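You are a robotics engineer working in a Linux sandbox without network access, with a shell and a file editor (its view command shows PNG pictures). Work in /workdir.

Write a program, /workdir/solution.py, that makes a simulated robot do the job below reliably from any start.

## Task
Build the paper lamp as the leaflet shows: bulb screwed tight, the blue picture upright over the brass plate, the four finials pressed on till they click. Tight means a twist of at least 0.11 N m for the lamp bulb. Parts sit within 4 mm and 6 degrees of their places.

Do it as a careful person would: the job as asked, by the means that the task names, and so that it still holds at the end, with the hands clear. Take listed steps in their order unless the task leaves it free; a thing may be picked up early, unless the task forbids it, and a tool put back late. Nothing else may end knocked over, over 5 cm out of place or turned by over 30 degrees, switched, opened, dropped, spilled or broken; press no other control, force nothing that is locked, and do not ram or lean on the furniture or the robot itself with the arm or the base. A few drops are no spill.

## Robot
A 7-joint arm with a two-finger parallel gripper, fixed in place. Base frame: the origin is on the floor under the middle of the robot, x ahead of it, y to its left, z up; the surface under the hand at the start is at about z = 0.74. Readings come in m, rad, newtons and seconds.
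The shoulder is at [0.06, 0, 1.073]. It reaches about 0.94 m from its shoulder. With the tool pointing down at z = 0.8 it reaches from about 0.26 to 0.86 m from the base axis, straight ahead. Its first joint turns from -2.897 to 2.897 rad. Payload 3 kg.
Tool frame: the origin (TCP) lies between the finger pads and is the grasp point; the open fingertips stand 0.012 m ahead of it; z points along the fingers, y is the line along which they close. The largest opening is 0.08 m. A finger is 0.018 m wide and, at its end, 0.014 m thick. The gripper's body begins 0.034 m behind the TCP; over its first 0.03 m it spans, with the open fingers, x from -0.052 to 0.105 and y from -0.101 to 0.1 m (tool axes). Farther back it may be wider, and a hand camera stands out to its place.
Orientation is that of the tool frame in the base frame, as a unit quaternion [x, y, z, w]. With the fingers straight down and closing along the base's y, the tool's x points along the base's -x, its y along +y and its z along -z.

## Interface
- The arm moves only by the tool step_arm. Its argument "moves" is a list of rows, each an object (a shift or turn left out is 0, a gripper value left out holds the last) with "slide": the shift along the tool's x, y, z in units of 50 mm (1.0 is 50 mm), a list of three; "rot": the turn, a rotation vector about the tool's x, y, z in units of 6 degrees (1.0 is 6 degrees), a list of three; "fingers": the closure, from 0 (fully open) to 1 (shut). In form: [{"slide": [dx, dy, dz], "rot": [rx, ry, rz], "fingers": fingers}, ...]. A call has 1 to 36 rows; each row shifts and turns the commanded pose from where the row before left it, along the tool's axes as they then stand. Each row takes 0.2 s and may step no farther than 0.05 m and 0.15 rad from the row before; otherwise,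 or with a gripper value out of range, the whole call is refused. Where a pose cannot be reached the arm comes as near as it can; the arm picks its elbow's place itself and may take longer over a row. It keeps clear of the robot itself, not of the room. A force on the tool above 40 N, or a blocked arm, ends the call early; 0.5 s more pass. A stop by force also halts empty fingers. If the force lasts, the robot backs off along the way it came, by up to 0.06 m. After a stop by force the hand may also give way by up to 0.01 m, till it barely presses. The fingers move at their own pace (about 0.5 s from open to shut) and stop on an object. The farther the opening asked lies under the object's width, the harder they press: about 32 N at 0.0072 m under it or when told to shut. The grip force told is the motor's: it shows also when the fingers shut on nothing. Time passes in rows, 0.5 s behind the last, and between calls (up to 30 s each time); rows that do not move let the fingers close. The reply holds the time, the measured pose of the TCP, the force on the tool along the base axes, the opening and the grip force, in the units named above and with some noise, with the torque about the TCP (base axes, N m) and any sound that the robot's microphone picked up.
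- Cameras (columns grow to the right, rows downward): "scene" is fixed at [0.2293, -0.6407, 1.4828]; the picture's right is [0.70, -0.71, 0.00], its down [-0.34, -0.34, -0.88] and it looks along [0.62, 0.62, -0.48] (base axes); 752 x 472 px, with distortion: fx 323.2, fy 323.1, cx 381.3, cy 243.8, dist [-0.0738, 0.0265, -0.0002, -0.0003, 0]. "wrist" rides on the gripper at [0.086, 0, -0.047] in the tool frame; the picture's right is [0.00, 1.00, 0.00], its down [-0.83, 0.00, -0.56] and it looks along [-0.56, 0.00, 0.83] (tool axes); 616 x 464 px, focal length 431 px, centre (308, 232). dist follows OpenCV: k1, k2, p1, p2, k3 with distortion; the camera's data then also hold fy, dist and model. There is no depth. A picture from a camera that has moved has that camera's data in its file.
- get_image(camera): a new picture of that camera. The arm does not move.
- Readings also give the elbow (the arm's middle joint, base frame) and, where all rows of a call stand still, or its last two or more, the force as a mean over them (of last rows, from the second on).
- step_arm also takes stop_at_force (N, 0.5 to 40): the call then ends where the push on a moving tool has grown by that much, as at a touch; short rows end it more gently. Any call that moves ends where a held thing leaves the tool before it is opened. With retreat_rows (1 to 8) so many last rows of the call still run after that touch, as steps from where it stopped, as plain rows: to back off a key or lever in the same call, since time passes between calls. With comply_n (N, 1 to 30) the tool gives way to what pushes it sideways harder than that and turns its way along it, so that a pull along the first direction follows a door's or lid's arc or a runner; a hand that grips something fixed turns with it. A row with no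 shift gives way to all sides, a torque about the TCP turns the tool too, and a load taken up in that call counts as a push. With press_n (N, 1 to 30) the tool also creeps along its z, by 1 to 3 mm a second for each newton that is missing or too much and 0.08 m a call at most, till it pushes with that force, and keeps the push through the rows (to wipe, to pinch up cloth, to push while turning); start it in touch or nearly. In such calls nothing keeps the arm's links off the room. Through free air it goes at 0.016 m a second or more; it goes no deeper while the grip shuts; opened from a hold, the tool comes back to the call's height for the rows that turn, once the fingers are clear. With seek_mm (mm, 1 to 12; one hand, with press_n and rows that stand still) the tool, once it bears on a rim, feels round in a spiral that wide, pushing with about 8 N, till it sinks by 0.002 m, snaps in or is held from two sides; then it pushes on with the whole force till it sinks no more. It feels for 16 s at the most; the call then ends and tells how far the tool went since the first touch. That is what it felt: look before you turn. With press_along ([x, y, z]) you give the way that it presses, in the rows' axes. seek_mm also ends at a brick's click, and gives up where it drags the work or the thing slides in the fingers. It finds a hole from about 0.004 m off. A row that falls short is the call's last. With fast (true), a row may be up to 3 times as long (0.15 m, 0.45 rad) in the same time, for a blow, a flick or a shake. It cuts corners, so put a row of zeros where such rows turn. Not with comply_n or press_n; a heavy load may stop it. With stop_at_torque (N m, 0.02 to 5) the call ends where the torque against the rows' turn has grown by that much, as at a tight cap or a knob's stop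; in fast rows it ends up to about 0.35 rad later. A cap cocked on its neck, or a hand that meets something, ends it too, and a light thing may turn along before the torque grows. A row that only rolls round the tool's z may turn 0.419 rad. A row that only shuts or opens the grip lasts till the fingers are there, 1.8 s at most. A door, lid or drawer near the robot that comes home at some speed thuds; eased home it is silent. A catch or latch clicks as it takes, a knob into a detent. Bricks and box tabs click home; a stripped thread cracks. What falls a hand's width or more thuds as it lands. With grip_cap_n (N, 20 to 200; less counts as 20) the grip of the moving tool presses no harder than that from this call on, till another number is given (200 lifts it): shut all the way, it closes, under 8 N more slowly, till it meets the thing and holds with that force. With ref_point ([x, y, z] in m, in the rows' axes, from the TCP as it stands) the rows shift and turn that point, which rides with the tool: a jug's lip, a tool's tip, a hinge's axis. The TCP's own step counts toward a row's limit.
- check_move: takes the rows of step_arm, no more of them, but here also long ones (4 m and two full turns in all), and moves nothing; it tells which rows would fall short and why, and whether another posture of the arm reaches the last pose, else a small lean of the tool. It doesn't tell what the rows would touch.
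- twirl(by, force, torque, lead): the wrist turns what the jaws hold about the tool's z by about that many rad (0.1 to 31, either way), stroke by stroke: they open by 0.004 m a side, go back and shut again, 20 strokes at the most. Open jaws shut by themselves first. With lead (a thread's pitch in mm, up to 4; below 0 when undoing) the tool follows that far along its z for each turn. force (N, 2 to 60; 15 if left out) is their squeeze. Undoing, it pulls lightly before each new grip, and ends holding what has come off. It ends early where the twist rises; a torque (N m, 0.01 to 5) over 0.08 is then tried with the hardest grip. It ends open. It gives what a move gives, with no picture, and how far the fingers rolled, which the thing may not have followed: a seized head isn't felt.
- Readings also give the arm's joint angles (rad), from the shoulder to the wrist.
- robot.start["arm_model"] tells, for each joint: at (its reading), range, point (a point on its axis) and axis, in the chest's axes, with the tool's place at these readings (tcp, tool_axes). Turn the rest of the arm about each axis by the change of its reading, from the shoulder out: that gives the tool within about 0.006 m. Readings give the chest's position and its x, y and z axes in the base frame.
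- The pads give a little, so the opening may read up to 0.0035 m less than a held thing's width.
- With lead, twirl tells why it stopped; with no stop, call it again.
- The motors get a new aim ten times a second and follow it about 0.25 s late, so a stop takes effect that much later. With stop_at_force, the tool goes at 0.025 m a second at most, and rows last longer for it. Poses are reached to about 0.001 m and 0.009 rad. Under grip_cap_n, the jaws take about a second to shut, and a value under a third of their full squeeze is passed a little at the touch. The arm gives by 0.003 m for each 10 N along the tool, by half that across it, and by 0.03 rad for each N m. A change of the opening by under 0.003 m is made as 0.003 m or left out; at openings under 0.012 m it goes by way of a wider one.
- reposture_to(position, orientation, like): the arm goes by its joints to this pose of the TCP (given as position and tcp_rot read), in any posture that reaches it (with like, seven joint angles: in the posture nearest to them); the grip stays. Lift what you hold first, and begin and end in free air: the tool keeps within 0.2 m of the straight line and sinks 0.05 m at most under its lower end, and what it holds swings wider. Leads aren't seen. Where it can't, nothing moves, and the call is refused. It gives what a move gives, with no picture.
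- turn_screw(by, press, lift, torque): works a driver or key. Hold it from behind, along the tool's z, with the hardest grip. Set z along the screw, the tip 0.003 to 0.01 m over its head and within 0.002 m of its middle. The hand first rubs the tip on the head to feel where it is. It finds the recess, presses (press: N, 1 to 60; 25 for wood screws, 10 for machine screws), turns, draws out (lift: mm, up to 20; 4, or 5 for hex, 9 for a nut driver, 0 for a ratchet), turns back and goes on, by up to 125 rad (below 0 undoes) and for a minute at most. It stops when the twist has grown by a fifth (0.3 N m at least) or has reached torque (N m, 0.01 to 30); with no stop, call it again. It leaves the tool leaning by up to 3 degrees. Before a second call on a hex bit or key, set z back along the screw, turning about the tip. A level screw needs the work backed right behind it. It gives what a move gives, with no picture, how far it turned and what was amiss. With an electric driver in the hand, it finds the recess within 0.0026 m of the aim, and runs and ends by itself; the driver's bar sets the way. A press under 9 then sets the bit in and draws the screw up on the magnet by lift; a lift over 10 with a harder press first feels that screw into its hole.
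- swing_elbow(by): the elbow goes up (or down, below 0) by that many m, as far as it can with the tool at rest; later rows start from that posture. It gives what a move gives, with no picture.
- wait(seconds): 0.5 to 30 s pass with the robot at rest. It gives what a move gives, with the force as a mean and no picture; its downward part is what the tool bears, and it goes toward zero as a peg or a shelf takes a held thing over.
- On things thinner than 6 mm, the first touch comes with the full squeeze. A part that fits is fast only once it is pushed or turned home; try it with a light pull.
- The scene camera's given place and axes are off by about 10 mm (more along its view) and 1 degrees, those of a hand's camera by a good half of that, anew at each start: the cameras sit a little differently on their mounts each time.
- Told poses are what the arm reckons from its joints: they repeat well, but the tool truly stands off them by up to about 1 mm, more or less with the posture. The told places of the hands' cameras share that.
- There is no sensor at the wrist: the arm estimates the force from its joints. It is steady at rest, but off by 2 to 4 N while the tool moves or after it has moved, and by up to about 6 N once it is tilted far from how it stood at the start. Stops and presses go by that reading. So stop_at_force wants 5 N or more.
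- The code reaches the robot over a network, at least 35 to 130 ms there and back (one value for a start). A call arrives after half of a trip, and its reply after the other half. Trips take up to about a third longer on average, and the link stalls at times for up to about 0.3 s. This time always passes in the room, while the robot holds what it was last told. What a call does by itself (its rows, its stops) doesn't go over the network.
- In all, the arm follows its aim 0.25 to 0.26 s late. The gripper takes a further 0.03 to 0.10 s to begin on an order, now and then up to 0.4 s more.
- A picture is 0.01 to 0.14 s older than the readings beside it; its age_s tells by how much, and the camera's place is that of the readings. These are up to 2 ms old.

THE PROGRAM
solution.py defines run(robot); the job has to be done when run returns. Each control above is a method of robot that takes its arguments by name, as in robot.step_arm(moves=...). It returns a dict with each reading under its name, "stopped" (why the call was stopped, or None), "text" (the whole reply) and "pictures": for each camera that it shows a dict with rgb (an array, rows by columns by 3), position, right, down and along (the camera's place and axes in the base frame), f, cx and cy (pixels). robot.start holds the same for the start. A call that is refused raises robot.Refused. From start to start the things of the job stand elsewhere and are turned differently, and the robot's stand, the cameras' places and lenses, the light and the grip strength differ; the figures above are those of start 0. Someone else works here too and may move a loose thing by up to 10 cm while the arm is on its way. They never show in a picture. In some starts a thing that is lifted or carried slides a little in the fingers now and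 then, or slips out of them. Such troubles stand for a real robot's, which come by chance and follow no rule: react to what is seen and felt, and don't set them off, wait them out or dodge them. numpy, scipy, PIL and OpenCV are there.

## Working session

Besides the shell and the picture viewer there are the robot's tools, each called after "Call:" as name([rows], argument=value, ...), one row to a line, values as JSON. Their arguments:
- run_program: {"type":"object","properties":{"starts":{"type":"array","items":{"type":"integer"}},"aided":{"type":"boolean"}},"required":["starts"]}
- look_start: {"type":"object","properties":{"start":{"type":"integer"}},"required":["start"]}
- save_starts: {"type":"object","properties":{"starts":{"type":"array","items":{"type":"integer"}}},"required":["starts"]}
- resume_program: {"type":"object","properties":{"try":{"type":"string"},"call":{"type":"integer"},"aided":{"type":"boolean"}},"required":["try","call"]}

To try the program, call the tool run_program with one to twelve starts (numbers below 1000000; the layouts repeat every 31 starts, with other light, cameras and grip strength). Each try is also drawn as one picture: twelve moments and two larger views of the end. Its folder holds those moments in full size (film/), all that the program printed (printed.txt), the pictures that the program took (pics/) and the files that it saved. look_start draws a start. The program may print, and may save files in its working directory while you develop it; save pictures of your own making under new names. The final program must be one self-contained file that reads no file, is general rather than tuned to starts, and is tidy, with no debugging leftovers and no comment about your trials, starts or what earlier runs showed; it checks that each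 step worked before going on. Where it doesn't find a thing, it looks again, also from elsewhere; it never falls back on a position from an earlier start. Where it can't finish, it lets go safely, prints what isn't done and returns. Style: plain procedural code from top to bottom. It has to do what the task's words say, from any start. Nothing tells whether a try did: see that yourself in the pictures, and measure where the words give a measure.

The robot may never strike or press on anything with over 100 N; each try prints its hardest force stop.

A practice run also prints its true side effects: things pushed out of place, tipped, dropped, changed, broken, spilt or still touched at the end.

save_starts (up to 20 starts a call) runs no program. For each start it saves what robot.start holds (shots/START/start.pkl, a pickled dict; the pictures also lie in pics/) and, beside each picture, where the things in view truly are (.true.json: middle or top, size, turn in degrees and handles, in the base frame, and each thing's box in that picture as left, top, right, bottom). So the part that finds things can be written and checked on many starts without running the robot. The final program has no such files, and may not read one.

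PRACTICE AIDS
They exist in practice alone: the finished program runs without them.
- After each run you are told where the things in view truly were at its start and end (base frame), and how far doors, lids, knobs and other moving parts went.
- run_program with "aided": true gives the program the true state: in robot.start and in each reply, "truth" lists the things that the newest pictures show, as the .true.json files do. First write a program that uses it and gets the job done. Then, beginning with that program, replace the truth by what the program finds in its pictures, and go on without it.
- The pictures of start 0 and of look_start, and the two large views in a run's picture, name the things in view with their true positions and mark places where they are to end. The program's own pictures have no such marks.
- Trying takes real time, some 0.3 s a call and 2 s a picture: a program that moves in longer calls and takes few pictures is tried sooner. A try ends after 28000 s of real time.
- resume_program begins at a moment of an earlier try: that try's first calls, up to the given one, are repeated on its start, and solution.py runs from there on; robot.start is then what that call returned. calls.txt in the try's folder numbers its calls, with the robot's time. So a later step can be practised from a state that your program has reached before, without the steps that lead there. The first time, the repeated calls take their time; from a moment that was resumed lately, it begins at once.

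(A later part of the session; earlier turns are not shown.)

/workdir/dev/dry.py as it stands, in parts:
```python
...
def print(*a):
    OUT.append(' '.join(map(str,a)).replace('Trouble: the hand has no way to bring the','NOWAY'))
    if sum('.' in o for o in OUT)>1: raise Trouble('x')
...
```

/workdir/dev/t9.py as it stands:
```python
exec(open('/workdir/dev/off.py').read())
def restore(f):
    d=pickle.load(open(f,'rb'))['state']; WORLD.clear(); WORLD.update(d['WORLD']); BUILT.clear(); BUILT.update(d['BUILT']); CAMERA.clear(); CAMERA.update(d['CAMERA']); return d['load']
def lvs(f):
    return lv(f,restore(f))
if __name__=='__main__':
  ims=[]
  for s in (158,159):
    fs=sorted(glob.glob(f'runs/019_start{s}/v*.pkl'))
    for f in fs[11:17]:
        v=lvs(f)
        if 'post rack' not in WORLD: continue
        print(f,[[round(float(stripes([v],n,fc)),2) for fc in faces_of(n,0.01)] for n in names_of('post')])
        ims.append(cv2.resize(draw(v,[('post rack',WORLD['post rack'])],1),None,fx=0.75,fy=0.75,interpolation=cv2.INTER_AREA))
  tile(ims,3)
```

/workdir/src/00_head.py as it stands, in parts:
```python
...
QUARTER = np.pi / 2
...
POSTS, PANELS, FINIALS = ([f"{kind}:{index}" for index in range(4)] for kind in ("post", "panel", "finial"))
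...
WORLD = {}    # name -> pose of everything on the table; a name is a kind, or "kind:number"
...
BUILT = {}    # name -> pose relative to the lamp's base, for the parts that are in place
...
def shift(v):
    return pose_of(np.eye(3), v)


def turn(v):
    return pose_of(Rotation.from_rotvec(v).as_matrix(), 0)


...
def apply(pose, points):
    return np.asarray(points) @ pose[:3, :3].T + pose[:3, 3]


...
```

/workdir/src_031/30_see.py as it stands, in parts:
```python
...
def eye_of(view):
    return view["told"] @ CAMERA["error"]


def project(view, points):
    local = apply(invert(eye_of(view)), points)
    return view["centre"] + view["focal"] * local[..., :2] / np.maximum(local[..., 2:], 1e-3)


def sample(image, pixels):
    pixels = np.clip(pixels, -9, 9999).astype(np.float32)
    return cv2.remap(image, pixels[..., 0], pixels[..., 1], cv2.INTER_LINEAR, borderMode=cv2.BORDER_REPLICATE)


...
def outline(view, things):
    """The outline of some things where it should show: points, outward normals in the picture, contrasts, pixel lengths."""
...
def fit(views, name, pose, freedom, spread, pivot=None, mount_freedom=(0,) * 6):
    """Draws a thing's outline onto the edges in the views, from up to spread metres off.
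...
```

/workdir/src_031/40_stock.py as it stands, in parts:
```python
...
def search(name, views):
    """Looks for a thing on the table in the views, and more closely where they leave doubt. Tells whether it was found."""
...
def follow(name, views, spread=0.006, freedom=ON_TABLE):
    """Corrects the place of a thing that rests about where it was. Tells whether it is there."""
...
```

```bash
cd /workdir && cat src/60_job.py
```

```text
# ---------------------------------------------------------------- making room

def spread_out(places, costs, spacing, count):
    """The cheapest of some places, no two of them closer than spacing."""
    chosen = []
    while len(chosen) < count and np.isfinite(costs).any():
        chosen.append(places[costs.argmin()])
        costs = np.where(np.linalg.norm(places - chosen[-1], axis=1) < spacing, np.inf, costs)
    return chosen


def loose_small():
    return [name for name in ("bulb", *FINIALS) if name in WORLD and name not in BUILT]


def foresee(site):
    """Puts a stand-in for the finished lamp at a site, or (None) takes it away. Returns the things that it replaces."""
    WORLD.pop("lamp", None)
    if site is None:
        return ()
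    WORLD["lamp"] = site @ shift(-Z * 0.033)
    return "base", "frame", "bulb", *POSTS, *PANELS


def awkwardness(name, site=None):
    """The cost of the best grip on a lying thing: as things stand, or beside the finished lamp at a site."""
    skip = (name, *foresee(site))
    costs = [rate_takes(WORLD[name] @ grips, width, skip)[1].min() for grips, width in shifting_grips(name)]
    foresee(None)
    return min(cost + 0.4 * rank for rank, cost in enumerate(costs))


def lamp_site():
    """The pose nearest to the base's at which the arm reaches all round the lamp, and past it to the finials."""
    base = WORLD["base"]
    centres = np.vstack([base[:3, 3], STATE["ground"] + Z * base[2, 3]])
    slab = centres[:, None] + np.mgrid[-0.08:0.081:0.02, -0.08:0.081:0.02, -0.025:0].reshape(3, -1).T @ base[:3, :3].T
    radius, moved = np.linalg.norm(centres[:, :2], axis=1), np.linalg.norm(centres - centres[0], axis=1)
    lacks = [radius - 0.73, 0.5 - radius, 0.225 - np.linalg.norm(centres - WORLD["frame"][:3, 3], axis=1),
             0.135 - distances(centres + Z * 0.1, POSTS + PANELS), 0.21 - distances(centres + Z * 0.18, ["leaflet"]),
             centres[:, 0].min() + 0.04 * (moved > 0) - centres[:, 0]]
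    blocked = (moved > 0) & (distances(slab, ["post rack", "panel rack", "block", "frame"]).min(1) < 0.012)
    crowded = sum(distances(slab, [name]).min(1) < 0.012 for name in loose_small())
    costs = 10 * np.maximum(lacks, 0).sum(0) + moved + (moved > 0) * (0.02 + 0.05 * crowded) + blocked
    sites = [pose_of(base[:3, :3], centre) for centre in spread_out(centres, np.where(costs < costs.min() + 0.35, costs, np.inf), 0.035, 20)]
    hemmed_in = [name for name in at_hand(FINIALS) if np.isinf(awkwardness(name))]
    return next((site for site in sites if all(np.isfinite(awkwardness(name, site)) for name in hemmed_in)), sites[0])


def better_places(name, wanted, site):
    """Poses for a lying thing in the most open places, and the cost of taking it there by one of the wanted grips."""
    middle, skip = middle_of(name), (name, *foresee(site))
    others = [other for other in WORLD if other not in (name, "table")]
    places = STATE["ground"] + Z * middle[2, 3]
    free, radius = distances(places, others), np.linalg.norm(places[:, :2], axis=1)
    hand, forearm = places + Z * 0.08, places * (0.8, 0.8, 1) + Z * 0.25
    lacks = [2 * (0.06 - free), 0.12 - distances(hand, others), 0.1 - distances(forearm, others), 0.4 - radius, radius - 0.68]
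    places = spread_out(places, np.where(free > 0.02 + GRIPS[kind_of(name)][1], np.maximum(lacks, 0).sum(0), np.inf), 0.08, 5)
    goals = np.array([upright(*place, yaw) for place in places for yaw in np.arange(12) * 30 * DEG]) @ invert(middle) @ WORLD[name]
    costs = np.min([rate_takes(goals @ grip, open_width(name), skip)[1] for grip in wanted], 0)
    foresee(None)
    return goals, np.minimum(costs, 5)


def drag_bulb(width=0.048):
    """Draws the bulb over the table by the fingertips, the hand turning about its globe, to where a sure grip has room."""
    def dragged(x, y, yaw, pitch):
        return middle @ upright(x, y, 0, yaw) @ turn(tool[:3, 1] * pitch) @ invert(middle)

    pose, middle, grips = WORLD["bulb"], shift(middle_of("bulb")[:3, 3]), tip_grips(width)
    joints, costs = rate_takes(pose @ grips, width, ["bulb"])
    if np.isinf(costs.min()):
        raise Trouble("the hand cannot get at the bulb")
    grip, before, tool = grips[costs.argmin()], joints[costs.argmin(), 0], pose @ grips[costs.argmin()]
    drags = DICE.uniform(-1, 1, (4000, 4)) * (0.08, 0.08, 0.7, 0.6)
    ends = np.array([dragged(*drag[:3], 0) @ pose for drag in drags])
    paths = [[dragged(*drag * part) @ tool for part in (0.15, 0.4, 0.7, 1)] for drag in drags]
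    costs = rate_paths([[*path, path[-1] @ shift(-Z * 0.06)] for path in paths], width, ["bulb"])[1]
    costs[gaps(*boxes_of(SHAPES["bulb"], ends), ["bulb", "table"]).min(1) < 0.005] = np.inf
    costs += 20 * np.linalg.norm(ends[:, :2, 3], axis=1)
    nearest = costs.argsort()[:12]
    for index in nearest:
        WORLD["bulb"] = ends[index]
        costs[index] += min(awkwardness("bulb"), 4)
    WORLD["bulb"], best = pose, nearest[costs[nearest].argmin()]
    if np.isinf(costs[best]):
        raise Trouble("the hand has no room to drag the bulb")
    take("bulb", grip, width, before, anyhow=True, lift=0)
    slide(STATE["aim"] @ invert(tool) @ paths[best][-1], 0.006, stop_at_force=12)
    let_go(ends[best])
    expect("bulb", [look()], 0.012)


def shift_aside(name, wanted, site=None):
    """Lays a thing where the hand can take it by a wanted grip, now or beside the lamp at a site. Tells whether it could."""
    if name == "bulb" and np.isinf(awkwardness(name)):
        drag_bulb()
    goals, costs = better_places(name, wanted, site)
    for grips, width in shifting_grips(name):
        grips = np.array(grips)[np.argsort(rate_takes(WORLD[name] @ grips, width, [name])[1])[:8]]
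        cost, grip, joints, index = best_transfer(name, grips, width, goals, 0, costs)
        if np.isfinite(cost):
            take(name, grip, width, joints, anyhow=True)
            put_down(goals[index])
            return True
    return False


def clear_site(site):
    """Moves the small things that are where the base is to go, or that the hand could not get at beside the lamp."""
    for name in loose_small():
        covered = apart(site, WORLD["base"]) > 0.004 and np.abs(apply(invert(site), middle_of(name)[:3, 3])[:2]).max() < 0.115
        if covered or name != "bulb" and awkwardness(name, site) > 1.8:
            shift_aside(name, sorted(grips_for(name), key=lambda grip: (WORLD[name] @ grip)[2, 2])[:6], site)


def make_room():
    site = lamp_site()
    clear_site(site)
    if apart(site, WORLD["base"]) > 0.004:
        cost, grip, joints, _ = best_transfer("base", grips_for("base"), open_width("base"), [site], 0)
        if np.isinf(cost):
            raise Trouble("the hand cannot get at the base")
        take("base", grip, open_width("base"), joints)
        put_down(site)
        clear_site(WORLD["base"])


# ---------------------------------------------------------------- building

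def at_hand(names):
    names = [name for name in names if name in WORLD and name not in BUILT]
    if not names:
        raise Trouble("a part is not to be seen")
    return names


def fetch(names, seats):
    """Takes the handiest of some parts for the handiest of some seats, and returns that seat; None if there is no way."""
    goals = [WORLD["base"] @ seat for seat in seats]
    plans = [(*best_transfer(name, grips_for(name), open_width(name), goals, DEPTHS[kind_of(name)]), name) for name in at_hand(names)]
    cost, grip, joints, index, name = min(plans, key=lambda plan: plan[0])
    if np.isfinite(cost):
        take(name, grip, open_width(name), joints)
        if name in PANELS and STATE["attempt"] < 2:
            check_hold()
        return seats[index]


def seat_cost(name, grip, seats):
    return rate_puts([WORLD["base"] @ seat @ grip for seat in seats], open_width(name), DEPTHS[kind_of(name)], [name])[1].min()


def lay_ready(names, seats):
    """Lays one of some finials, or the bulb, so that it can be taken by a grip that serves one of the seats."""
    for name in at_hand(names):
        wanted = [grip for grip in grips_for(name) if (WORLD[name] @ grip)[2, 2] < -0.6 and np.isfinite(seat_cost(name, grip, seats))]
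        if wanted and shift_aside(name, wanted):
            return
    raise Trouble(f"the hand cannot get at the {kind_of(names[0])}")


def mount(names, seats):
    seat = fetch(names, seats)
    if seat is None and names == ["bulb"]:
        lay_ready(names, seats)
        seat = fetch(names, seats)
    if seat is None:
        raise Trouble(f"the hand has no way to bring the {kind_of(names[0])} to its seat")
    put_in(seat)


def mount_bulb():
    """The empty base is first set where the whole lamp can be built."""
    make_room()
    mount(["bulb"], spun(shift(Z * 0.01), 18))


def mount_finial(seats, other_seats):
    """A finial lies, so the hand comes to its peg from the side; where it cannot, it changes its grip on another peg."""
    for count in range(3):
        parked = [name for name in at_hand(FINIALS) if not on_table(name, WORLD[name])]
        if count == 0 and STATE["attempt"] in (2, 4) and not parked:      # trouble that comes back may pass with a new lie
            lay_ready(FINIALS, seats + other_seats)
        seat = fetch(parked or FINIALS, seats)
        if seat is not None:
            return put_in(seat)
        seat = fetch(FINIALS, other_seats) if other_seats and not parked else None
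        if seat is not None:
            park(seat)
        else:
            lay_ready(FINIALS, seats + other_seats)
    raise Trouble("the hand has no way to bring the finial to its peg")


def tighten_bulb():
    def above(yaw):
        return from_above(apply(WORLD["bulb"], Z * 0.047), yaw)

    yaws = np.arange(12) * 30 * DEG
    index, joints = best_path([take_path(above(yaw)) for yaw in yaws], 0, open_width("bulb"), ["bulb"])
    fingers(open_width("bulb"))
    travel(take_path(above(yaws[index]))[0], joints[0])
    expect("base", [look()])
    start = above(yaws[index])
    slide(start, 0.005, stop_at_force=10)
    for _ in range(4):
        tight = STATE["tight"] = "rose to the torque" in call("twirl", by=25, force=15, torque=0.2, lead=3)["text"]
        if tight:
            break
    STATE["aim"] = measured()
    sunk = start[2, 3] - measured()[2, 3]
    BUILT["bulb"] = shift(Z * 0.001) if tight else shift(-Z * sunk) @ BUILT["bulb"]
    WORLD.update(with_parts("base", WORLD["base"]))
    fingers(0.06)
    nudge(Z * 0.07)
    if not tight:
        raise Trouble("the bulb does not get tight")


def far_first(seats):
    return sorted(seats, key=lambda seat: -np.linalg.norm((WORLD["base"] @ seat)[:2, 3]))


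def spun(seat, count):
    return [seat @ turn(Z * 2 * np.pi * index / count) for index in range(count)]


def recover():
    """Puts back what the hand holds, and looks for the loose things again."""
    if STATE["load"]:
        put_back()
    if "picture" in STATE:
        look_again()


def persist(step, *arguments):
    """Does a step; after trouble it recovers and tries again."""
    for attempt in range(6):
        STATE["attempt"] = attempt
        try:
            if attempt:
                recover()
            return step(*arguments)
        except Trouble as trouble:
            print(f"Trouble: {trouble}.")
    raise Trouble("the trouble does not pass")


def stand_clear():
    """Puts back what the hand holds, or else sets it on whatever is below, and raises the hand."""
    with suppress(Trouble):
        if STATE["load"]:
            put_back()
    with suppress(Trouble):
        if STATE["load"]:
            nudge(-Z * 0.5, 0.005, stop_at_force=6)
            let_go(measured() @ STATE["load"][1])
    with suppress(Trouble):
        nudge(Z * 0.05, stop_at_force=10)


def build():
    persist(take_stock)
    persist(mount_bulb)
    persist(tighten_bulb)
    corners = [turn(Z * side * QUARTER) @ shift((-0.06, -0.06, 0)) for side in range(4)]
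    sides = [turn(Z * side * QUARTER) @ shift((0, -0.06, 0)) for side in range(4)]
    for seat in far_first(corners):
        persist(mount, POSTS, [seat])
    lattices = [name for name in PANELS if name != STATE["picture"]]
    for seat in far_first(sides[1:]):
        persist(mount, lattices, [seat])
    persist(mount, [STATE["picture"]], sides[:1])
    persist(mount, ["frame"], spun(shift(Z * 0.16), 2))
    sideways = [from_above(Z * 0.013, 0, pitch) for pitch in (QUARTER, -QUARTER)]
    pegs = sorted((spun(shift(Z * 0.172) @ corner, 16) for corner in far_first(corners)),
                  key=lambda seats: -min(seat_cost("finial", grip, seats) for grip in sideways))
    for index, seats in enumerate(pegs):
        persist(mount_finial, seats, sum(pegs[index + 1:], []))


def run(robot):
    STATE.update(robot=robot, reply=robot.start, load=None, clicks=0, tight=False, attempt=0)
    STATE["aim"] = measured()
    load_arm(robot.start)
    CAMERA.update(mount=invert(measured()) @ camera_pose(robot.start["pictures"]["wrist"]), error=np.eye(4))
    WORLD["table"] = shift(Z * TABLE)
    try:
        build()
        missing = inspect(["frame", *FINIALS])
    except Trouble:
        stand_clear()
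        missing = [name for name in PARTS if name not in BUILT]
    undone = [f"the {name.replace(':', ' ')} is not in place" for name in missing] + ["the bulb is not tight"] * (not STATE["tight"])
    print(f"Not done: {'; '.join(undone)}." if undone else "The lamp is built.")
```

```bash
cd /workdir && cat dev/lg.sh; cat runs/033_start486/printed.txt | head -40; bash dev/lg.sh 486 100 420 | cut -c1-220 | head -120
```

```text
# lg.sh RUNDIR FROM TO [all]: compact log
f=$(ls -d /workdir/runs/*_start$1 | tail -1)/log.txt
awk -v a=$2 -v b=$3 '$1>=a && $1<=b' $f | if [ -n "$4" ]; then cat; else grep -v "picture$" | grep -v "step  \[\|repo  \["; fi | sed "s/stopped in row \([0-9]*\): the force on the tool changed.*/STOP\1/; s/'stop_at_force'/saf/; s/est-true/e-t/; s/tilt est/tilt/; s/  */ /g" | cut -c1-170
141 Trouble: the base is not where it should be.
207 Trouble: the base is not where it should be.
325 Trouble: the bulb is not where it should be.
403 Trouble: the bulb has moved.
1176 The lamp is built.
 108.6 follow finial:1 True [(0.98, 179)] 
 109.7 #53 step {saf: 10} [850.8 119.9 756.3] F [1. 0. 0.] g 34.0 
 114.3 PUT DOWN [639.5 258.88 749. ]
 120.5 #59 step {saf: 6} [632.3 271.6 768.6] F [-0. 1. 1.] g 16.8 
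 122.0 #60 step {saf: 6} [632.8 271.4 755.5] F [-1. 1. 2.] g 16.6 ['STOP18
 126.1 lower rest -0.7
 130.1 follow finial:1 True [(0.96, 179)] 
 130.1 TAKE base at [831.13 -27.23 773.07] lean 0 skew 0 w 52
 140.9 follow base False [(0.11, 138)] 
 140.9 PRINT Trouble: the base is not where it should be.
 169.1 follow frame True [(0.96, 3026)] 
 169.1 follow bulb True [(0.87, 195)] 
 169.1 follow finial:0 True [(1.0, 381)] 
 169.1 follow finial:1 True [(0.97, 377)] 
 169.1 follow finial:2 True [(0.98, 299)] 
 169.1 follow finial:3 True [(1.0, 145)] 
 176.4 follow base False [(0.19, 200)] 
 176.4 search base True [(0.91, 3968)] [760.5 -50.57 773.02]
 176.4 SITE [722.54 -27.97 773.02] from [760.5 -50.57 773.02]
 176.4 TAKE base at [760.5 -50.57 773.02] lean 0 skew 0 w 52
 186.1 follow base True [(0.85, 1032)] 
 187.2 #102 step {saf: 10} [761.3 -50.2 788.6] F [-0. 1. 0.] g 51.5 
 191.8 PUT DOWN [722.54 -27.97 773.02]
 194.9 #108 step {saf: 6} [722.4 -28.3 800.2] F [0. 0. 1.] g 30.8 ['stops so far: 1, the hardest at 40 N']
 196.5 #109 step {saf: 6} [723.4 -28.5 786.1] F [-0. -0. 0.] g 30.8 ['stops so far: 1, the hardest at 40 N', 'STOP20
 201.1 lower rest -2.4
 207.4 follow base False [(0.08, 75)] 
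 207.4 PRINT Trouble: the base is not where it should be.
 234.4 follow frame True [(0.95, 2606)] 
 234.4 follow bulb True [(0.88, 330)] 
 234.4 follow finial:0 True [(1.0, 314)] 
 234.4 follow finial:1 True [(0.99, 333)] 
 234.4 follow finial:2 True [(0.98, 243)] 
 234.4 follow finial:3 True [(0.99, 301)] 
 241.0 follow base False [(0.07, 73)] 
 241.0 search base True [(0.88, 3956)] [760.37 -50.64 773.01]
 241.0 SITE [722.54 -27.97 773.01] from [760.37 -50.64 773.01]
 241.0 TAKE base at [760.37 -50.64 773.01] lean 0 skew 0 w 52
 251.4 follow base True [(0.96, 1160)] 
 252.5 #145 step {saf: 10} [760.6 -50.3 788.4] F [0. 0. 0.] g 51.7 ['stops so far: 1, the hardest at 40 N']
 257.8 PUT DOWN [722.54 -27.97 773.01]
 262.8 #151 step {saf: 6} [723.4 -27.8 799.2] F [ 0. 1. -12.] g 29.4 ['stops so far: 1, the hardest at 40 N']
 264.6 #152 step {saf: 6} [723.9 -27.8 792.3] F [ -1. 1. -10.] g 29.4 ['stops so far: 1, the hardest at 40 N', 'STOP11
 267.4 #153 step {saf: 9} [723.8 -27.8 792.3] F [ 0. 1. -11.] g 29.4 ['stops so far: 1, the hardest at 40 N', 'STOP6
 269.2 #154 step {saf: 13} [723.7 -27.8 792.3] F [ -1. 1. -10.] g 29.4 ['stops so far: 1, the hardest at 40 N', 'STOP7
 271.2 lower rest 4.2
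 277.9 follow base True [(0.92, 893)] 
 277.9 TAKE bulb at [ 956.24 -165.66 746.83] lean 39 skew 44 w 48
 309.9 follow bulb True [(0.63, 199)] 
 311.0 #166 step {saf: 10} [ 914.5 -178.9 770.8] F [-1. -0. 2.] g 47.6 ['stops so far: 1, the hardest at 40 N']
 315.0 #169 step {saf: 12} [ 868. -104.6 774.3] F [ 0. -1. 7.] g 34.7 ['stops so far: 1, the hardest at 40 N']
 324.7 follow bulb False [(0.49, 159)] 
 324.7 PRINT Trouble: the bulb is not where it should be.
 350.8 follow base True [(0.89, 3132)] 
 350.8 follow frame True [(0.96, 2749)] 
 350.8 follow finial:0 True [(0.99, 371)] 
 350.8 follow finial:1 True [(0.98, 293)] 
 350.8 follow finial:2 True [(1.0, 247)] 
 350.8 follow finial:3 True [(1.0, 300)] 
 358.2 follow bulb True [(0.9, 144)] 
 358.2 SITE [723.43 -28.79 773.03] from [723.43 -28.79 773.03]
 358.2 TAKE bulb at [906.59 -83.7 746.83] lean 18 skew 34 w 52
 375.6 follow bulb True [(0.76, 242)] 
 376.8 #206 step {saf: 10} [ 871.9 -112.1 762.1] F [1. 0. 1.] g 51.7 ['stops so far: 1, the hardest at 40 N']
 381.5 PUT DOWN [664.9 201.2 746.83]
 387.2 #212 step {saf: 6} [642.3 161.8 774. ] F [ 1. -0. 0.] g 38.2 ['stops so far: 1, the hardest at 40 N']
 389.0 #213 step {saf: 6} [641.7 161.7 762.4] F [0. 1. 2.] g 38.0 ['stops so far: 1, the hardest at 40 N', 'STOP16
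 392.8 lower rest 0.3
 396.4 follow bulb True [(0.55, 181)] 
 396.4 TAKE bulb at [659.18 201.07 746.84] lean 0 skew 0 w 56
 403.1 follow bulb True [(1.0, 212)] 
 403.1 PRINT Trouble: the bulb has moved.
```

```bash
cd /workdir && cat dev/log.py; tail -30 runs/033_start481/log.txt | cut -c1-220
```

```text
# ---- dev logging (appended after src)
import pickle, time, builtins, json
np.set_printoptions(precision=2, suppress=True, linewidth=220)
_LOG=open('log.txt','w')
def L(*a):
    builtins.print('%6.1f'%STATE['reply']['clock'],*a,file=_LOG); _LOG.flush()
def print(*a):
    L('PRINT',*a); builtins.print('%.0f'%STATE['reply']['clock'],*a)
_STD=('clock','position','tcp_rot','contact_force','ft_torque','grip_width','grasp_force','joint angles','elbow','chest position','chest axes','mean force',"joints allow a turn about the tool's z of")
_N=[0]; _TR={}
_KIND={'paper lamp base':'base','lamp post':'post','white lattice panel':'panel','blue picture panel':'panel','lamp top frame':'frame','lamp bulb':'bulb','brass finial':'finial'}
_MID={'base':-0.006,'post':0.0835,'panel':0.079,'frame':0.029,'bulb':0.033,'finial':0.016}
def _truth(r):
    T=r.get('truth') or []
    return T['things'] if isinstance(T,dict) else T
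class _Robot:
    def __init__(s,r): s.r=r; s.start=r.start; s.Refused=r.Refused
    def __getattr__(s,k):
        def f(**a):
            _N[0]+=1; r=getattr(s.r,k)(**a)
            if k=='get_image':
                r['read']={k:v for k,v in STATE['reply'].items() if k not in('pictures',)}; r['state']=dict(WORLD=dict(WORLD),BUILT=dict(BUILT),CAMERA=dict(CAMERA),load=STATE['load'],HOMES=dict(HOMES),STATE={k:v for k,v in STATE.items() if k not in('robot','reply')})
                pickle.dump(r,open('v%03d.pkl'%_N[0],'wb')); _TR['now']=_truth(r); L('  #%d picture'%_N[0])
            elif k!='wait':
                x=[l[:75] for l in r['text'].split('\n') if l.split(':')[0] not in _STD and l.strip() and not l.startswith('truth')]
                o={q:v for q,v in a.items() if q not in('moves','position','orientation','like','press_along')}
                L('  #%d'%_N[0],k[:4],o or '',np.array(r['position'])*1000,'F',np.array(r['contact_force']).round(0),'g %.1f'%(r['grip_width']*1000),x or '')
            return r
        return f
def _vs(name,pose):
    k=kind_of(name); T=[t for t in _TR.get('now',[]) if _KIND.get(t['name'])==k]
    if not T: return ''
    m=apply(pose,Z*_MID[k]); t=min(T,key=lambda t:np.linalg.norm(m-t['centre']))
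    return 'est-true %s dyaw %.1f tilt est %.1f true %s'%((m-t['centre'])*1000,wrap(yaw_of(pose)-t['yaw']*DEG)/DEG,np.arccos(min(pose[2,2],1))/DEG,t['tilt'])
def _wrap(fn,before=None,after=None):
    f=globals()[fn]
    def g(*a,**k):
        if before: before(*a,**k)
        r=f(*a,**k)
        if after: after(r,*a,**k)
        return r
    globals()[fn]=g
_F=[]
_wrap('fit',after=lambda r,*a,**k:_F.append((round(float(r[1]),2),int(r[2]))))
_wrap('follow',after=lambda r,n,v,*a:L('follow',n,r,_F[-1:],_vs(n,WORLD[n]) if len(v)==1 else ''))
_wrap('search',before=lambda *a:_F.clear(),after=lambda r,n,v:L('search',n,r,sorted(_F)[::-1][:3],WORLD[n][:3,3]*1000 if r else ''))
def _cl0(v): _TR['held']=STATE['load'][1]; _F.clear()
def _cl1(r,v):
    d=STATE['load'][1]@invert(_TR['held']); L('load',STATE['load'][0],_F,'change',d[:3,3]*1000,Rotation.from_matrix(d[:3,:3]).as_rotvec()/DEG,_vs(STATE['load'][0],v['tool']@STATE['load'][1]))
_wrap('check_load',_cl0,_cl1)
_wrap('take',before=lambda n,g,w,j,**k:L('TAKE',n,'at',WORLD[n][:3,3]*1000,'lean %.0f'%(np.arccos(min(1,-(WORLD[n]@g)[2,2]))/DEG),'skew %.0f'%(np.arcsin(min(1,abs(g[2,1])))/DEG),'w %.0f'%(w*1000)))
_wrap('lower',after=lambda r,*a:L('lower rest %.1f'%(r*1000)))
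_wrap('enter',after=lambda r,g,*a:L('enter',r,'%.1f'%(height_over(g)*1000)))
_wrap('sits_right',after=lambda r,n,v,*a:L('sits',n,r,_F[-1]))
_wrap('put_down',before=lambda g:L('PUT DOWN',g[:3,3]*1000))
_wrap('turn_to_match',after=lambda r,n,s,p:L('match',n,np.array(s),r))
_wrap('lamp_site',after=lambda r:L('SITE',r[:3,3]*1000,'from',WORLD['base'][:3,3]*1000))
_wrap('take_stock',after=lambda r,*a:pickle.dump(dict(WORLD=dict(WORLD),ground=STATE['ground'],picture=STATE['picture'],start={k:v for k,v in STATE['robot'].start.items() if k!='pictures'},reply={k:v for k,v in STATE['reply'].items() if k!='pictures'},CAMERA=dict(CAMERA)),open('stock.pk','wb')))
_run=run
def run(robot):
    t=time.time(); _run(_Robot(robot)); L('real',time.time()-t)
 936.4   #524 step {'stop_at_force': 6} [499.7 193.7 959.2] F [-2.  0.  3.] g 16.7 ['stopped in row 4: the force on the tool changed by as much as was asked; th']
 937.9 lower rest 2.2
 937.9   #525 step {'stop_at_force': 14} [500.  194.1 956.8] F [-3. -0.  0.] g 16.7 ['heard: snap', 'stopped in row 7: the force on the tool changed by as much as was asked; th']
 939.9   #526 step  [500.  193.8 958.1] F [-3. -0.  2.] g 33.5 
 940.9   #527 step  [479.8 248.1 972.3] F [-2. -3.  2.] g 33.5 
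 942.4   #528 step  [ 479.7  248.  1041.3] F [-2. -1.  0.] g 33.5 
 943.7   #529 repo  [ 470.   125.5 1135.2] F [-4.  0.  0.] g 33.5 
 947.3   #531 picture
 947.3 follow base True [(0.72, 1214)] 
 947.3 sits frame True (0.8, 685)
 947.3 sits finial:0 False (0.45, 39)
 947.3 sits finial:1 False (0.44, 71)
 947.3 sits finial:2 False (0.29, 11)
 947.3 sits finial:3 True (0.53, 84)
 947.3   #532 repo  [ 489.3  224.  1122.1] F [-1. -2. -0.] g 33.5 
 951.3   #534 picture
 951.3 follow base True [(0.71, 1388)] 
 951.3 sits finial:0 True (0.79, 74)
 951.3 sits finial:1 False (0.49, 55)
 951.3 sits finial:2 True (0.52, 62)
 951.3   #535 repo  [ 490.2   28.4 1122.7] F [-1.  1.  1.] g 33.5 
 956.8   #537 picture
 956.8 follow base True [(0.69, 1367)] 
 956.8 sits finial:1 False (0.39, 62)
 956.8   #538 repo  [ 426.7  126.5 1116.3] F [-1. -1.  0.] g 33.5 
 960.7   #540 picture
 960.7 follow base True [(0.7, 1186)] 
 960.7 sits finial:1 False (0.46, 70)
 960.7 PRINT Not done: the finial 1 is not in place.
 960.7 real 1069.2632043361664
```

```bash
cd /workdir && bash dev/lg.sh 486 184 210 all | cut -c1-260; echo; bash dev/lg.sh 486 250 280 all | cut -c1-200; grep -n "#10[3-7] " runs/033_start486/log.txt | cut -c1-400
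```

```text
 186.1 #100 picture
 186.1 follow base True [(0.85, 1032)] 
 186.1 #101 step [760.8 -50.2 824. ] F [-0. -0. 1.] g 51.5 
 187.2 #102 step {saf: 10} [761.3 -50.2 788.6] F [-0. 1. 0.] g 51.5 
 189.4 #103 step [760. -50.7 788.5] F [1. 1. 0.] g 30.6 ['stops so far: 1, the hardest at 40 N', 'stopped in row 1: the force on the tool passed its limit at 40 N (the re
 190.2 #104 step [760.6 -50.1 828.3] F [ 0. 0. -0.] g 30.8 ['stops so far: 1, the hardest at 40 N']
 191.8 PUT DOWN [722.54 -27.97 773.02]
 191.8 #105 step [760. -50.4 859.1] F [-0. 0. -1.] g 30.8 ['stops so far: 1, the hardest at 40 N']
 192.9 #106 repo [722.6 -28.3 860.4] F [ 0. -1. -0.] g 30.8 ['stops so far: 1, the hardest at 40 N']
 193.9 #107 step [722.6 -28.2 820.3] F [-0. 0. 1.] g 30.8 ['stops so far: 1, the hardest at 40 N']
 194.9 #108 step {saf: 6} [722.4 -28.3 800.2] F [0. 0. 1.] g 30.8 ['stops so far: 1, the hardest at 40 N']
 196.5 #109 step {saf: 6} [723.4 -28.5 786.1] F [-0. -0. 0.] g 30.8 ['stops so far: 1, the hardest at 40 N', 'STOP20
 201.1 lower rest -2.4
 201.1 #110 step [722.5 -28.4 786.2] F [-0. -0. 0.] g 51.7 ['stops so far: 1, the hardest at 40 N']
 202.0 #111 step [722.4 -28.6 845.7] F [ 1. -1. -0.] g 51.7 ['stops so far: 1, the hardest at 40 N']
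 203.6 #112 repo [ 694.4 -28. 1048.1] F [-0. 0. -1.] g 51.7 ['stops so far: 1, the hardest at 40 N']
 207.4 #114 picture
 207.4 follow base False [(0.08, 75)] 
 207.4 PRINT Trouble: the base is not where it should be.
 207.4 #115 repo [ 470.8 99.9 1210.5] F [-1. -0. 2.] g 51.7 ['stops so far: 1, the hardest at 40 N']

 251.4 #143 picture
 251.4 follow base True [(0.96, 1160)] 
 251.4 #144 step [760.5 -50.5 823.7] F [ 2. -0. 2.] g 51.7 ['stops so far: 1, the hardest at 40 N']
 252.5 #145 step {saf: 10} [760.6 -50.3 788.4] F [0. 0. 0.] g 51.7 ['stops so far: 1, the hardest at 40 N']
 254.7 #146 step [760.5 -50. 788.1] F [1. 0. 0.] g 30.6 ['stops so far: 1, the hardest at 40 N']
 256.2 #147 step [760.3 -50.4 828.3] F [ -0. -0. -12.] g 29.4 ['stops so far: 1, the hardest at 40 N']
 257.8 PUT DOWN [722.54 -27.97 773.01]
 257.8 #148 step [760.5 -50.6 920.1] F [ 0. 1. -12.] g 29.4 ['stops so far: 1, the hardest at 40 N']
 260.2 #149 repo [723.5 -27.7 920.3] F [ 1. 0. -12.] g 29.4 ['stops so far: 1, the hardest at 40 N']
 261.3 #150 step [723.6 -27.9 820.9] F [ 0. -0. -13.] g 29.4 ['stops so far: 1, the hardest at 40 N']
 262.8 #151 step {saf: 6} [723.4 -27.8 799.2] F [ 0. 1. -12.] g 29.4 ['stops so far: 1, the hardest at 40 N']
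 264.6 #152 step {saf: 6} [723.9 -27.8 792.3] F [ -1. 1. -10.] g 29.4 ['stops so far: 1, the hardest at 40 N', 'STOP11
 267.4 #153 step {saf: 9} [723.8 -27.8 792.3] F [ 0. 1. -11.] g 29.4 ['stops so far: 1, the hardest at 40 N', 'STOP6
 269.2 #154 step {saf: 13} [723.7 -27.8 792.3] F [ -1. 1. -10.] g 29.4 ['stops so far: 1, the hardest at 40 N', 'STOP7
 271.2 lower rest 4.2
 271.2 #155 step [723.3 -27.8 790.7] F [1. 1. 1.] g 51.5 ['stops so far: 1, the hardest at 40 N']
 273.0 #156 step [722.6 -27.6 850.6] F [ 1. 1. -0.] g 51.5 ['stops so far: 1, the hardest at 40 N']
 274.5 #157 repo [ 693.6 -28.1 1048. ] F [ 0. -0. -1.] g 51.5 ['stops so far: 1, the hardest at 40 N']
 277.9 #159 picture
 277.9 follow base True [(0.92, 893)] 
 277.9 TAKE bulb at [ 956.24 -165.66 746.83] lean 39 skew 44 w 48
 277.9 #160 step [ 693.7 -28. 1047.8] F [ 0. -0. -0.] g 47.6 ['stops so far: 1, the hardest at 40 N']
114: 189.4   #103 step  [760.  -50.7 788.5] F [1. 1. 0.] g 30.6 ['stops so far: 1, the hardest at 40 N', 'stopped in row 1: the force on the tool passed its limit at 40 N (the readi']
115: 190.2   #104 step  [760.6 -50.1 828.3] F [ 0.  0. -0.] g 30.8 ['stops so far: 1, the hardest at 40 N']
117: 191.8   #105 step  [760.  -50.4 859.1] F [-0.  0. -1.] g 30.8 ['stops so far: 1, the hardest at 40 N']
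118: 192.9   #106 repo  [722.6 -28.3 860.4] F [ 0. -1. -0.] g 30.8 ['stops so far: 1, the hardest at 40 N']
119: 193.9   #107 step  [722.6 -28.2 820.3] F [-0.  0.  1.] g 30.8 ['stops so far: 1, the hardest at 40 N']
```

```bash
cd /workdir && cat dev/sh.py; python3 dev/sh.py 481 531 534 537 540
```

```text
# sh.py START n1 n2 ...: overlay of the believed world on logged pictures
__name__='x'
exec(open('/workdir/dev/t9.py').read())
d=sorted(glob.glob(f'/workdir/runs/*{sys.argv[1]}' if '_' in sys.argv[1] else f'/workdir/runs/*_start{sys.argv[1]}'))[-1]; ims=[]
for n in sys.argv[2:]:
    raw=n.endswith('r'); v=lvs(d+'/v%03d.pkl'%int(n.rstrip('r')))
    things=[('base',WORLD['base'])] if 'base' in WORLD else []
    things+=[(k,p) for k,p in WORLD.items() if kind_of(k) in('finial','bulb','frame') and k not in BUILT]
    if v['load']: things.append((v['load'][0],v['tool']@v['load'][1]))
    im=draw(v,[] if raw else things,1); cv2.putText(im,n,(5,20),0,0.7,(0,255,255),2); ims.append(im)
tile(ims,2,'/tmp/m2.png')
```

View /tmp/m2.png

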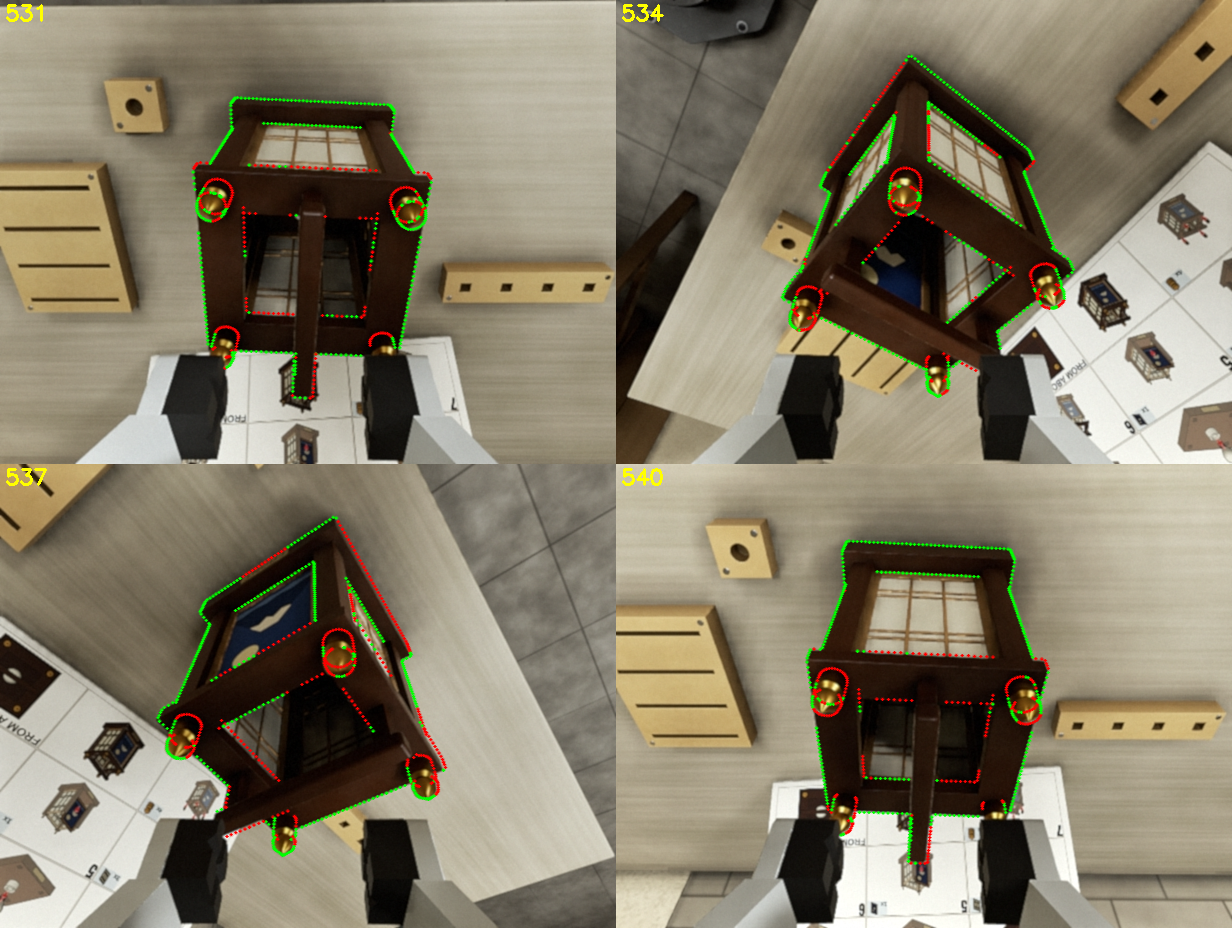

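```bash
cd /workdir && ls runs/033_start486 | grep -v "^v[0-9]" ; sed -n 100,108p runs/033_start486/calls.txt | cut -c1-500; grep -h "passed its limit" runs/03[0-3]_start*/log.txt | cut -c1-200; grep -l "passed its limit" runs/0[23]*_start*/log.txt
```

```text
calls.txt
film
film.png
log.txt
pics
printed.txt
solution.py
stock.pk
100 186.2 s get_image
101 187.2 s step_arm
102 189.4 s step_arm
103 190.2 s step_arm
104 191.8 s step_arm
105 192.9 s step_arm
106 193.9 s reposture_to
107 194.9 s step_arm
108 196.5 s step_arm
 189.4   #103 step  [760.  -50.7 788.5] F [1. 1. 0.] g 30.6 ['stops so far: 1, the hardest at 40 N', 'stopped in row 1: the force on the tool passed its limit at 40 N (the readi']
runs/020_start168/log.txt
runs/033_start486/log.txt
```

```bash
cd /workdir && cat dev/t9.py; cat > dev/taps.py <<'E'
import glob,re,sys,collections
import numpy as np
res=collections.defaultdict(list)
for d in sorted(glob.glob('/workdir/runs/0[23]*_start*')):
    if int(d.split('/')[-1][:3])<int(sys.argv[1]): continue
    try: L=open(d+'/log.txt').read().split('\n')
    except: continue
    kind=None;taps=[]
    for l in L:
        m=re.search(r'TAKE (\w+)',l)
        if m: kind=m.group(1);taps=[]
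        m=re.search(r"step \{'stop_at_force': 5\} \[(.*?)\] F",l)
        if m: taps.append((float(m.group(1).split()[2]),'stopped' in l))
        m=re.search(r'enter (\w+) (\S+)',l)
        if m and taps:
            h=float(m.group(2)); off=taps[-1][0]-h
            res[kind].append((d.split('/')[-1],m.group(1),[(round(z-off,1),s) for z,s in taps])); taps=[]
for k,v in res.items():
    print(k,len(v),collections.Counter(len(t) for _,_,t in v))
    if k in sys.argv[2:]:
        for r in v:
            if len(r[2])>1 or r[2][0][1]: print('   ',r)
E
python3 dev/taps.py 27 post | cut -c1-200
```

```text
exec(open('/workdir/dev/off.py').read())
def restore(f):
    d=pickle.load(open(f,'rb'))['state']; WORLD.clear(); WORLD.update(d['WORLD']); BUILT.clear(); BUILT.update(d['BUILT']); CAMERA.clear(); CAMERA.update(d['CAMERA']); return d['load']
def lvs(f):
    return lv(f,restore(f))
if __name__=='__main__':
  ims=[]
  for s in (158,159):
    fs=sorted(glob.glob(f'runs/019_start{s}/v*.pkl'))
    for f in fs[11:17]:
        v=lvs(f)
        if 'post rack' not in WORLD: continue
        print(f,[[round(float(stripes([v],n,fc)),2) for fc in faces_of(n,0.01)] for n in names_of('post')])
        ims.append(cv2.resize(draw(v,[('post rack',WORLD['post rack'])],1),None,fx=0.75,fy=0.75,interpolation=cv2.INTER_AREA))
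  tile(ims,3)
bulb 72 Counter({1: 72})
post 281 Counter({1: 264, 14: 9, 5: 4, 2: 3, 9: 1})
    ('027_start110', 'True', [(13.9, True), (4.2, False)])
    ('027_start249', 'True', [(16.5, True), (16.5, True), (16.3, True), (16.4, True), (16.3, True), (16.3, True), (16.5, True), (16.3, True), (16.6, True), (16.4, True), (16.5, True), (16.3, True), (1
    ('027_start268', 'True', [(16.7, True), (4.3, False)])
    ('029_start311', 'True', [(16.8, True), (16.9, True), (16.8, True), (17.0, True), (5.2, False)])
    ('029_start313', 'True', [(13.8, True), (14.1, True), (16.7, True), (16.7, True), (4.1, False)])
    ('029_start332', 'True', [(17.3, True), (17.2, True), (17.2, True), (17.2, True), (15.1, True), (17.2, True), (17.3, True), (17.1, True), (3.4, False)])
    ('030_start350', 'True', [(17.6, True), (17.5, True), (17.6, True), (17.6, True), (4.2, False)])
    ('030_start353', 'True', [(14.2, True), (4.8, False)])
    ('032_start466', 'True', [(16.7, True), (16.6, True), (16.6, True), (16.5, True), (4.9, False)])
    ('032_start466', 'True', [(13.7, True)])
    ('033_start483', 'False', [(26.0, True), (26.4, True), (26.2, True), (26.2, True), (26.3, True), (26.2, True), (26.4, True), (26.6, True), (26.4, True), (26.6, True), (26.4, True), (26.8, True), (
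    ('033_start483', 'False', [(40.0, True), (40.1, True), (40.1, True), (39.9, True), (24.1, True), (24.3, True), (24.5, True), (24.4, True), (24.5, True), (24.7, True), (24.5, True), (24.7, True), (
    ('033_start483', 'False', [(39.9, True), (39.8, True), (39.8, True), (40.1, True), (39.7, True), (40.0, True), (40.6, True), (40.0, True), (39.8, True), (40.2, True), (40.0, True), (40.4, True), (
    ('033_start483', 'False', [(39.6, True), (39.5, True), (39.6, True), (39.6, True), (39.6, True), (39.7, True), (39.7, True), (39.4, True), (39.7, True), (39.9, True), (39.7, True), (39.6, True), (
    ('033_start483', 'False', [(39.2, True), (39.3, True), (39.0, True), (39.1, True), (39.1, True), (39.1, True), (39.3, True), (39.0, True), (39.1, True), (39.0, True), (39.2, True), (39.2, True), (
    ('033_start483', 'False', [(39.0, True), (39.0, True), (39.1, True), (39.1, True), (38.8, True), (39.1, True), (39.1, True), (38.9, True), (38.9, True), (39.0, True), (39.2, True), (39.1, True), (
    ('033_start483', 'False', [(39.1, True), (39.4, True), (39.5, True), (39.3, True), (39.4, True), (39.4, True), (39.3, True), (39.4, True), (39.2, True), (39.2, True), (39.4, True), (39.2, True), (
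    ('033_start483', 'False', [(38.7, True), (38.9, True), (38.8, True), (38.8, True), (38.8, True), (38.9, True), (38.9, True), (38.7, True), (38.9, True), (39.1, True), (38.9, True), (38.7, True), (
panel 279 Counter({1: 254, 3: 15, 14: 6, 2: 3, 4: 1})
frame 66 Counter({1: 66})
finial 304 Counter({1: 292, 13: 4, 4: 3, 14: 2, 2: 2, 3: 1})
None 1 Counter({1: 1})
```

```bash
cd /workdir && cat dev/off.py | head -40; cat > dev/fin.py <<'E'
__name__='x'
exec(open('/workdir/dev/t9.py').read())
import re
yes=[];no=[]
for d in sorted(glob.glob('/workdir/runs/03[23]_start*')):
    L=open(d+'/log.txt').read().split('\n'); pic=None; seen=set()
    for l in L:
        m=re.search(r'#(\d+) picture',l)
        if m: pic=int(m.group(1))
        if 'sits frame' in l or 'sits finial' in l: seen.add(pic)
    for p in sorted(seen):
        v=lvs(d+'/v%03d.pkl'%p)
        if 'frame' not in BUILT: continue
        follow('base',[v])
        n=sum(k in BUILT for k in FINIALS)
        if n not in(0,4): continue
        for i in range(4):
            name=FINIALS[i]
            if n==0: WORLD[name]=WORLD['base']@turn(Z*i*QUARTER)@shift((-0.06,-0.06,0.172))
            if outline(v,{name:WORLD[name]})[3].sum()<=40: continue
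            pose,share,length=fit([v],name,WORLD[name],(0.001,)*3+(0.005,)*3,0.003)
            # brass over the head
            ball=apply(WORLD[name],Z*0.0225); e=eye_of(v)
            ring=np.array([ball+0.001*(a*e[:3,0]+b*e[:3,1]) for a in range(-7,8) for b in range(-7,8) if a*a+b*b<=49])
            br=sample(v['brass'],project(v,ring[None])).mean()
            (yes if n else no).append((share,length,br))
yes=np.array(yes);no=np.array(no)
for nm,a in(('yes',yes),('no',no)):
    print(nm,len(a)); print(np.percentile(a,[0,2,10,50,90,98,100],axis=0).T.round(2))
E
python3 dev/fin.py
```

```text
# offline harness: exec the sources, replay pickled pictures
import glob,pickle,time,sys
for f in sorted(glob.glob('/workdir/src/*.py')): exec(compile(open(f).read(),f,'exec'))
np.set_printoptions(precision=4, suppress=True, linewidth=200)
class Fake:
    def get_image(s,camera): return s.d
    def wait(s,seconds): return s.d['read']
FAKE=Fake()
_s=pickle.load(open('/workdir/shots/0/start.pkl','rb')); STATE['reply']=_s; MOUNT=invert(measured())@camera_pose(_s['pictures']['wrist']); load_arm(_s)
def lv(f,load=None):
    FAKE.d=pickle.load(open(f,'rb')); CAMERA.setdefault('mount',MOUNT); STATE.update(robot=FAKE,reply=FAKE.d['read'],load=load,width=0,clicks=0,attempt=0); v=look(); v['rgb']=FAKE.d['pictures']['wrist']['rgb']; return v
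def draw(v,things,sc=2,crop=None):
    im=cv2.resize(np.ascontiguousarray(v['rgb'][:,:,::-1]),None,fx=sc,fy=sc,interpolation=cv2.INTER_CUBIC)
    for n,p in things:
        P,N,C,L=outline(v,with_parts(n,p))
        if not len(P): continue
        px=project(v,P); o,s=find_edges(v,px,N,C,2.5)
        for q,a,b in zip(px,o,s): cv2.circle(im,tuple(int(a) for a in np.round(((q+0.5)*sc-0.5)*4)),4,(0,255,0) if b*ramp(abs(a),2,1)>0.5 else (0,0,255),-1,cv2.LINE_AA,2)
    if crop is not None:
        c=(project(v,crop[0])*sc).astype(int); h=crop[1]; im=cv2.copyMakeBorder(im,h,h,h,h,0); c=np.clip(c,0,np.array(im.shape[1::-1])-2*h); im=im[c[1]:c[1]+2*h,c[0]:c[0]+2*h]
    return im
def tile(ims,cols,out='/tmp/m1.png'):
    ims=list(ims)
    while len(ims)%cols: ims.append(ims[0]*0)
    cv2.imwrite(out,np.vstack([np.hstack(ims[i:i+cols]) for i in range(0,len(ims),cols)]))
yes 217
[[ 0.29  0.35  0.4   0.55  0.75  0.81  0.84]
 [11.71 27.65 51.85 70.71 82.9  93.59 97.46]
 [ 0.02  0.53  0.82  0.95  0.99  1.    1.  ]]
no 92
[[ 0.    0.    0.03  0.1   0.16  0.22  0.25]
 [ 0.    0.46  4.02 13.84 23.42 28.21 29.02]
 [ 0.    0.    0.    0.06  0.43  0.56  0.58]]
```

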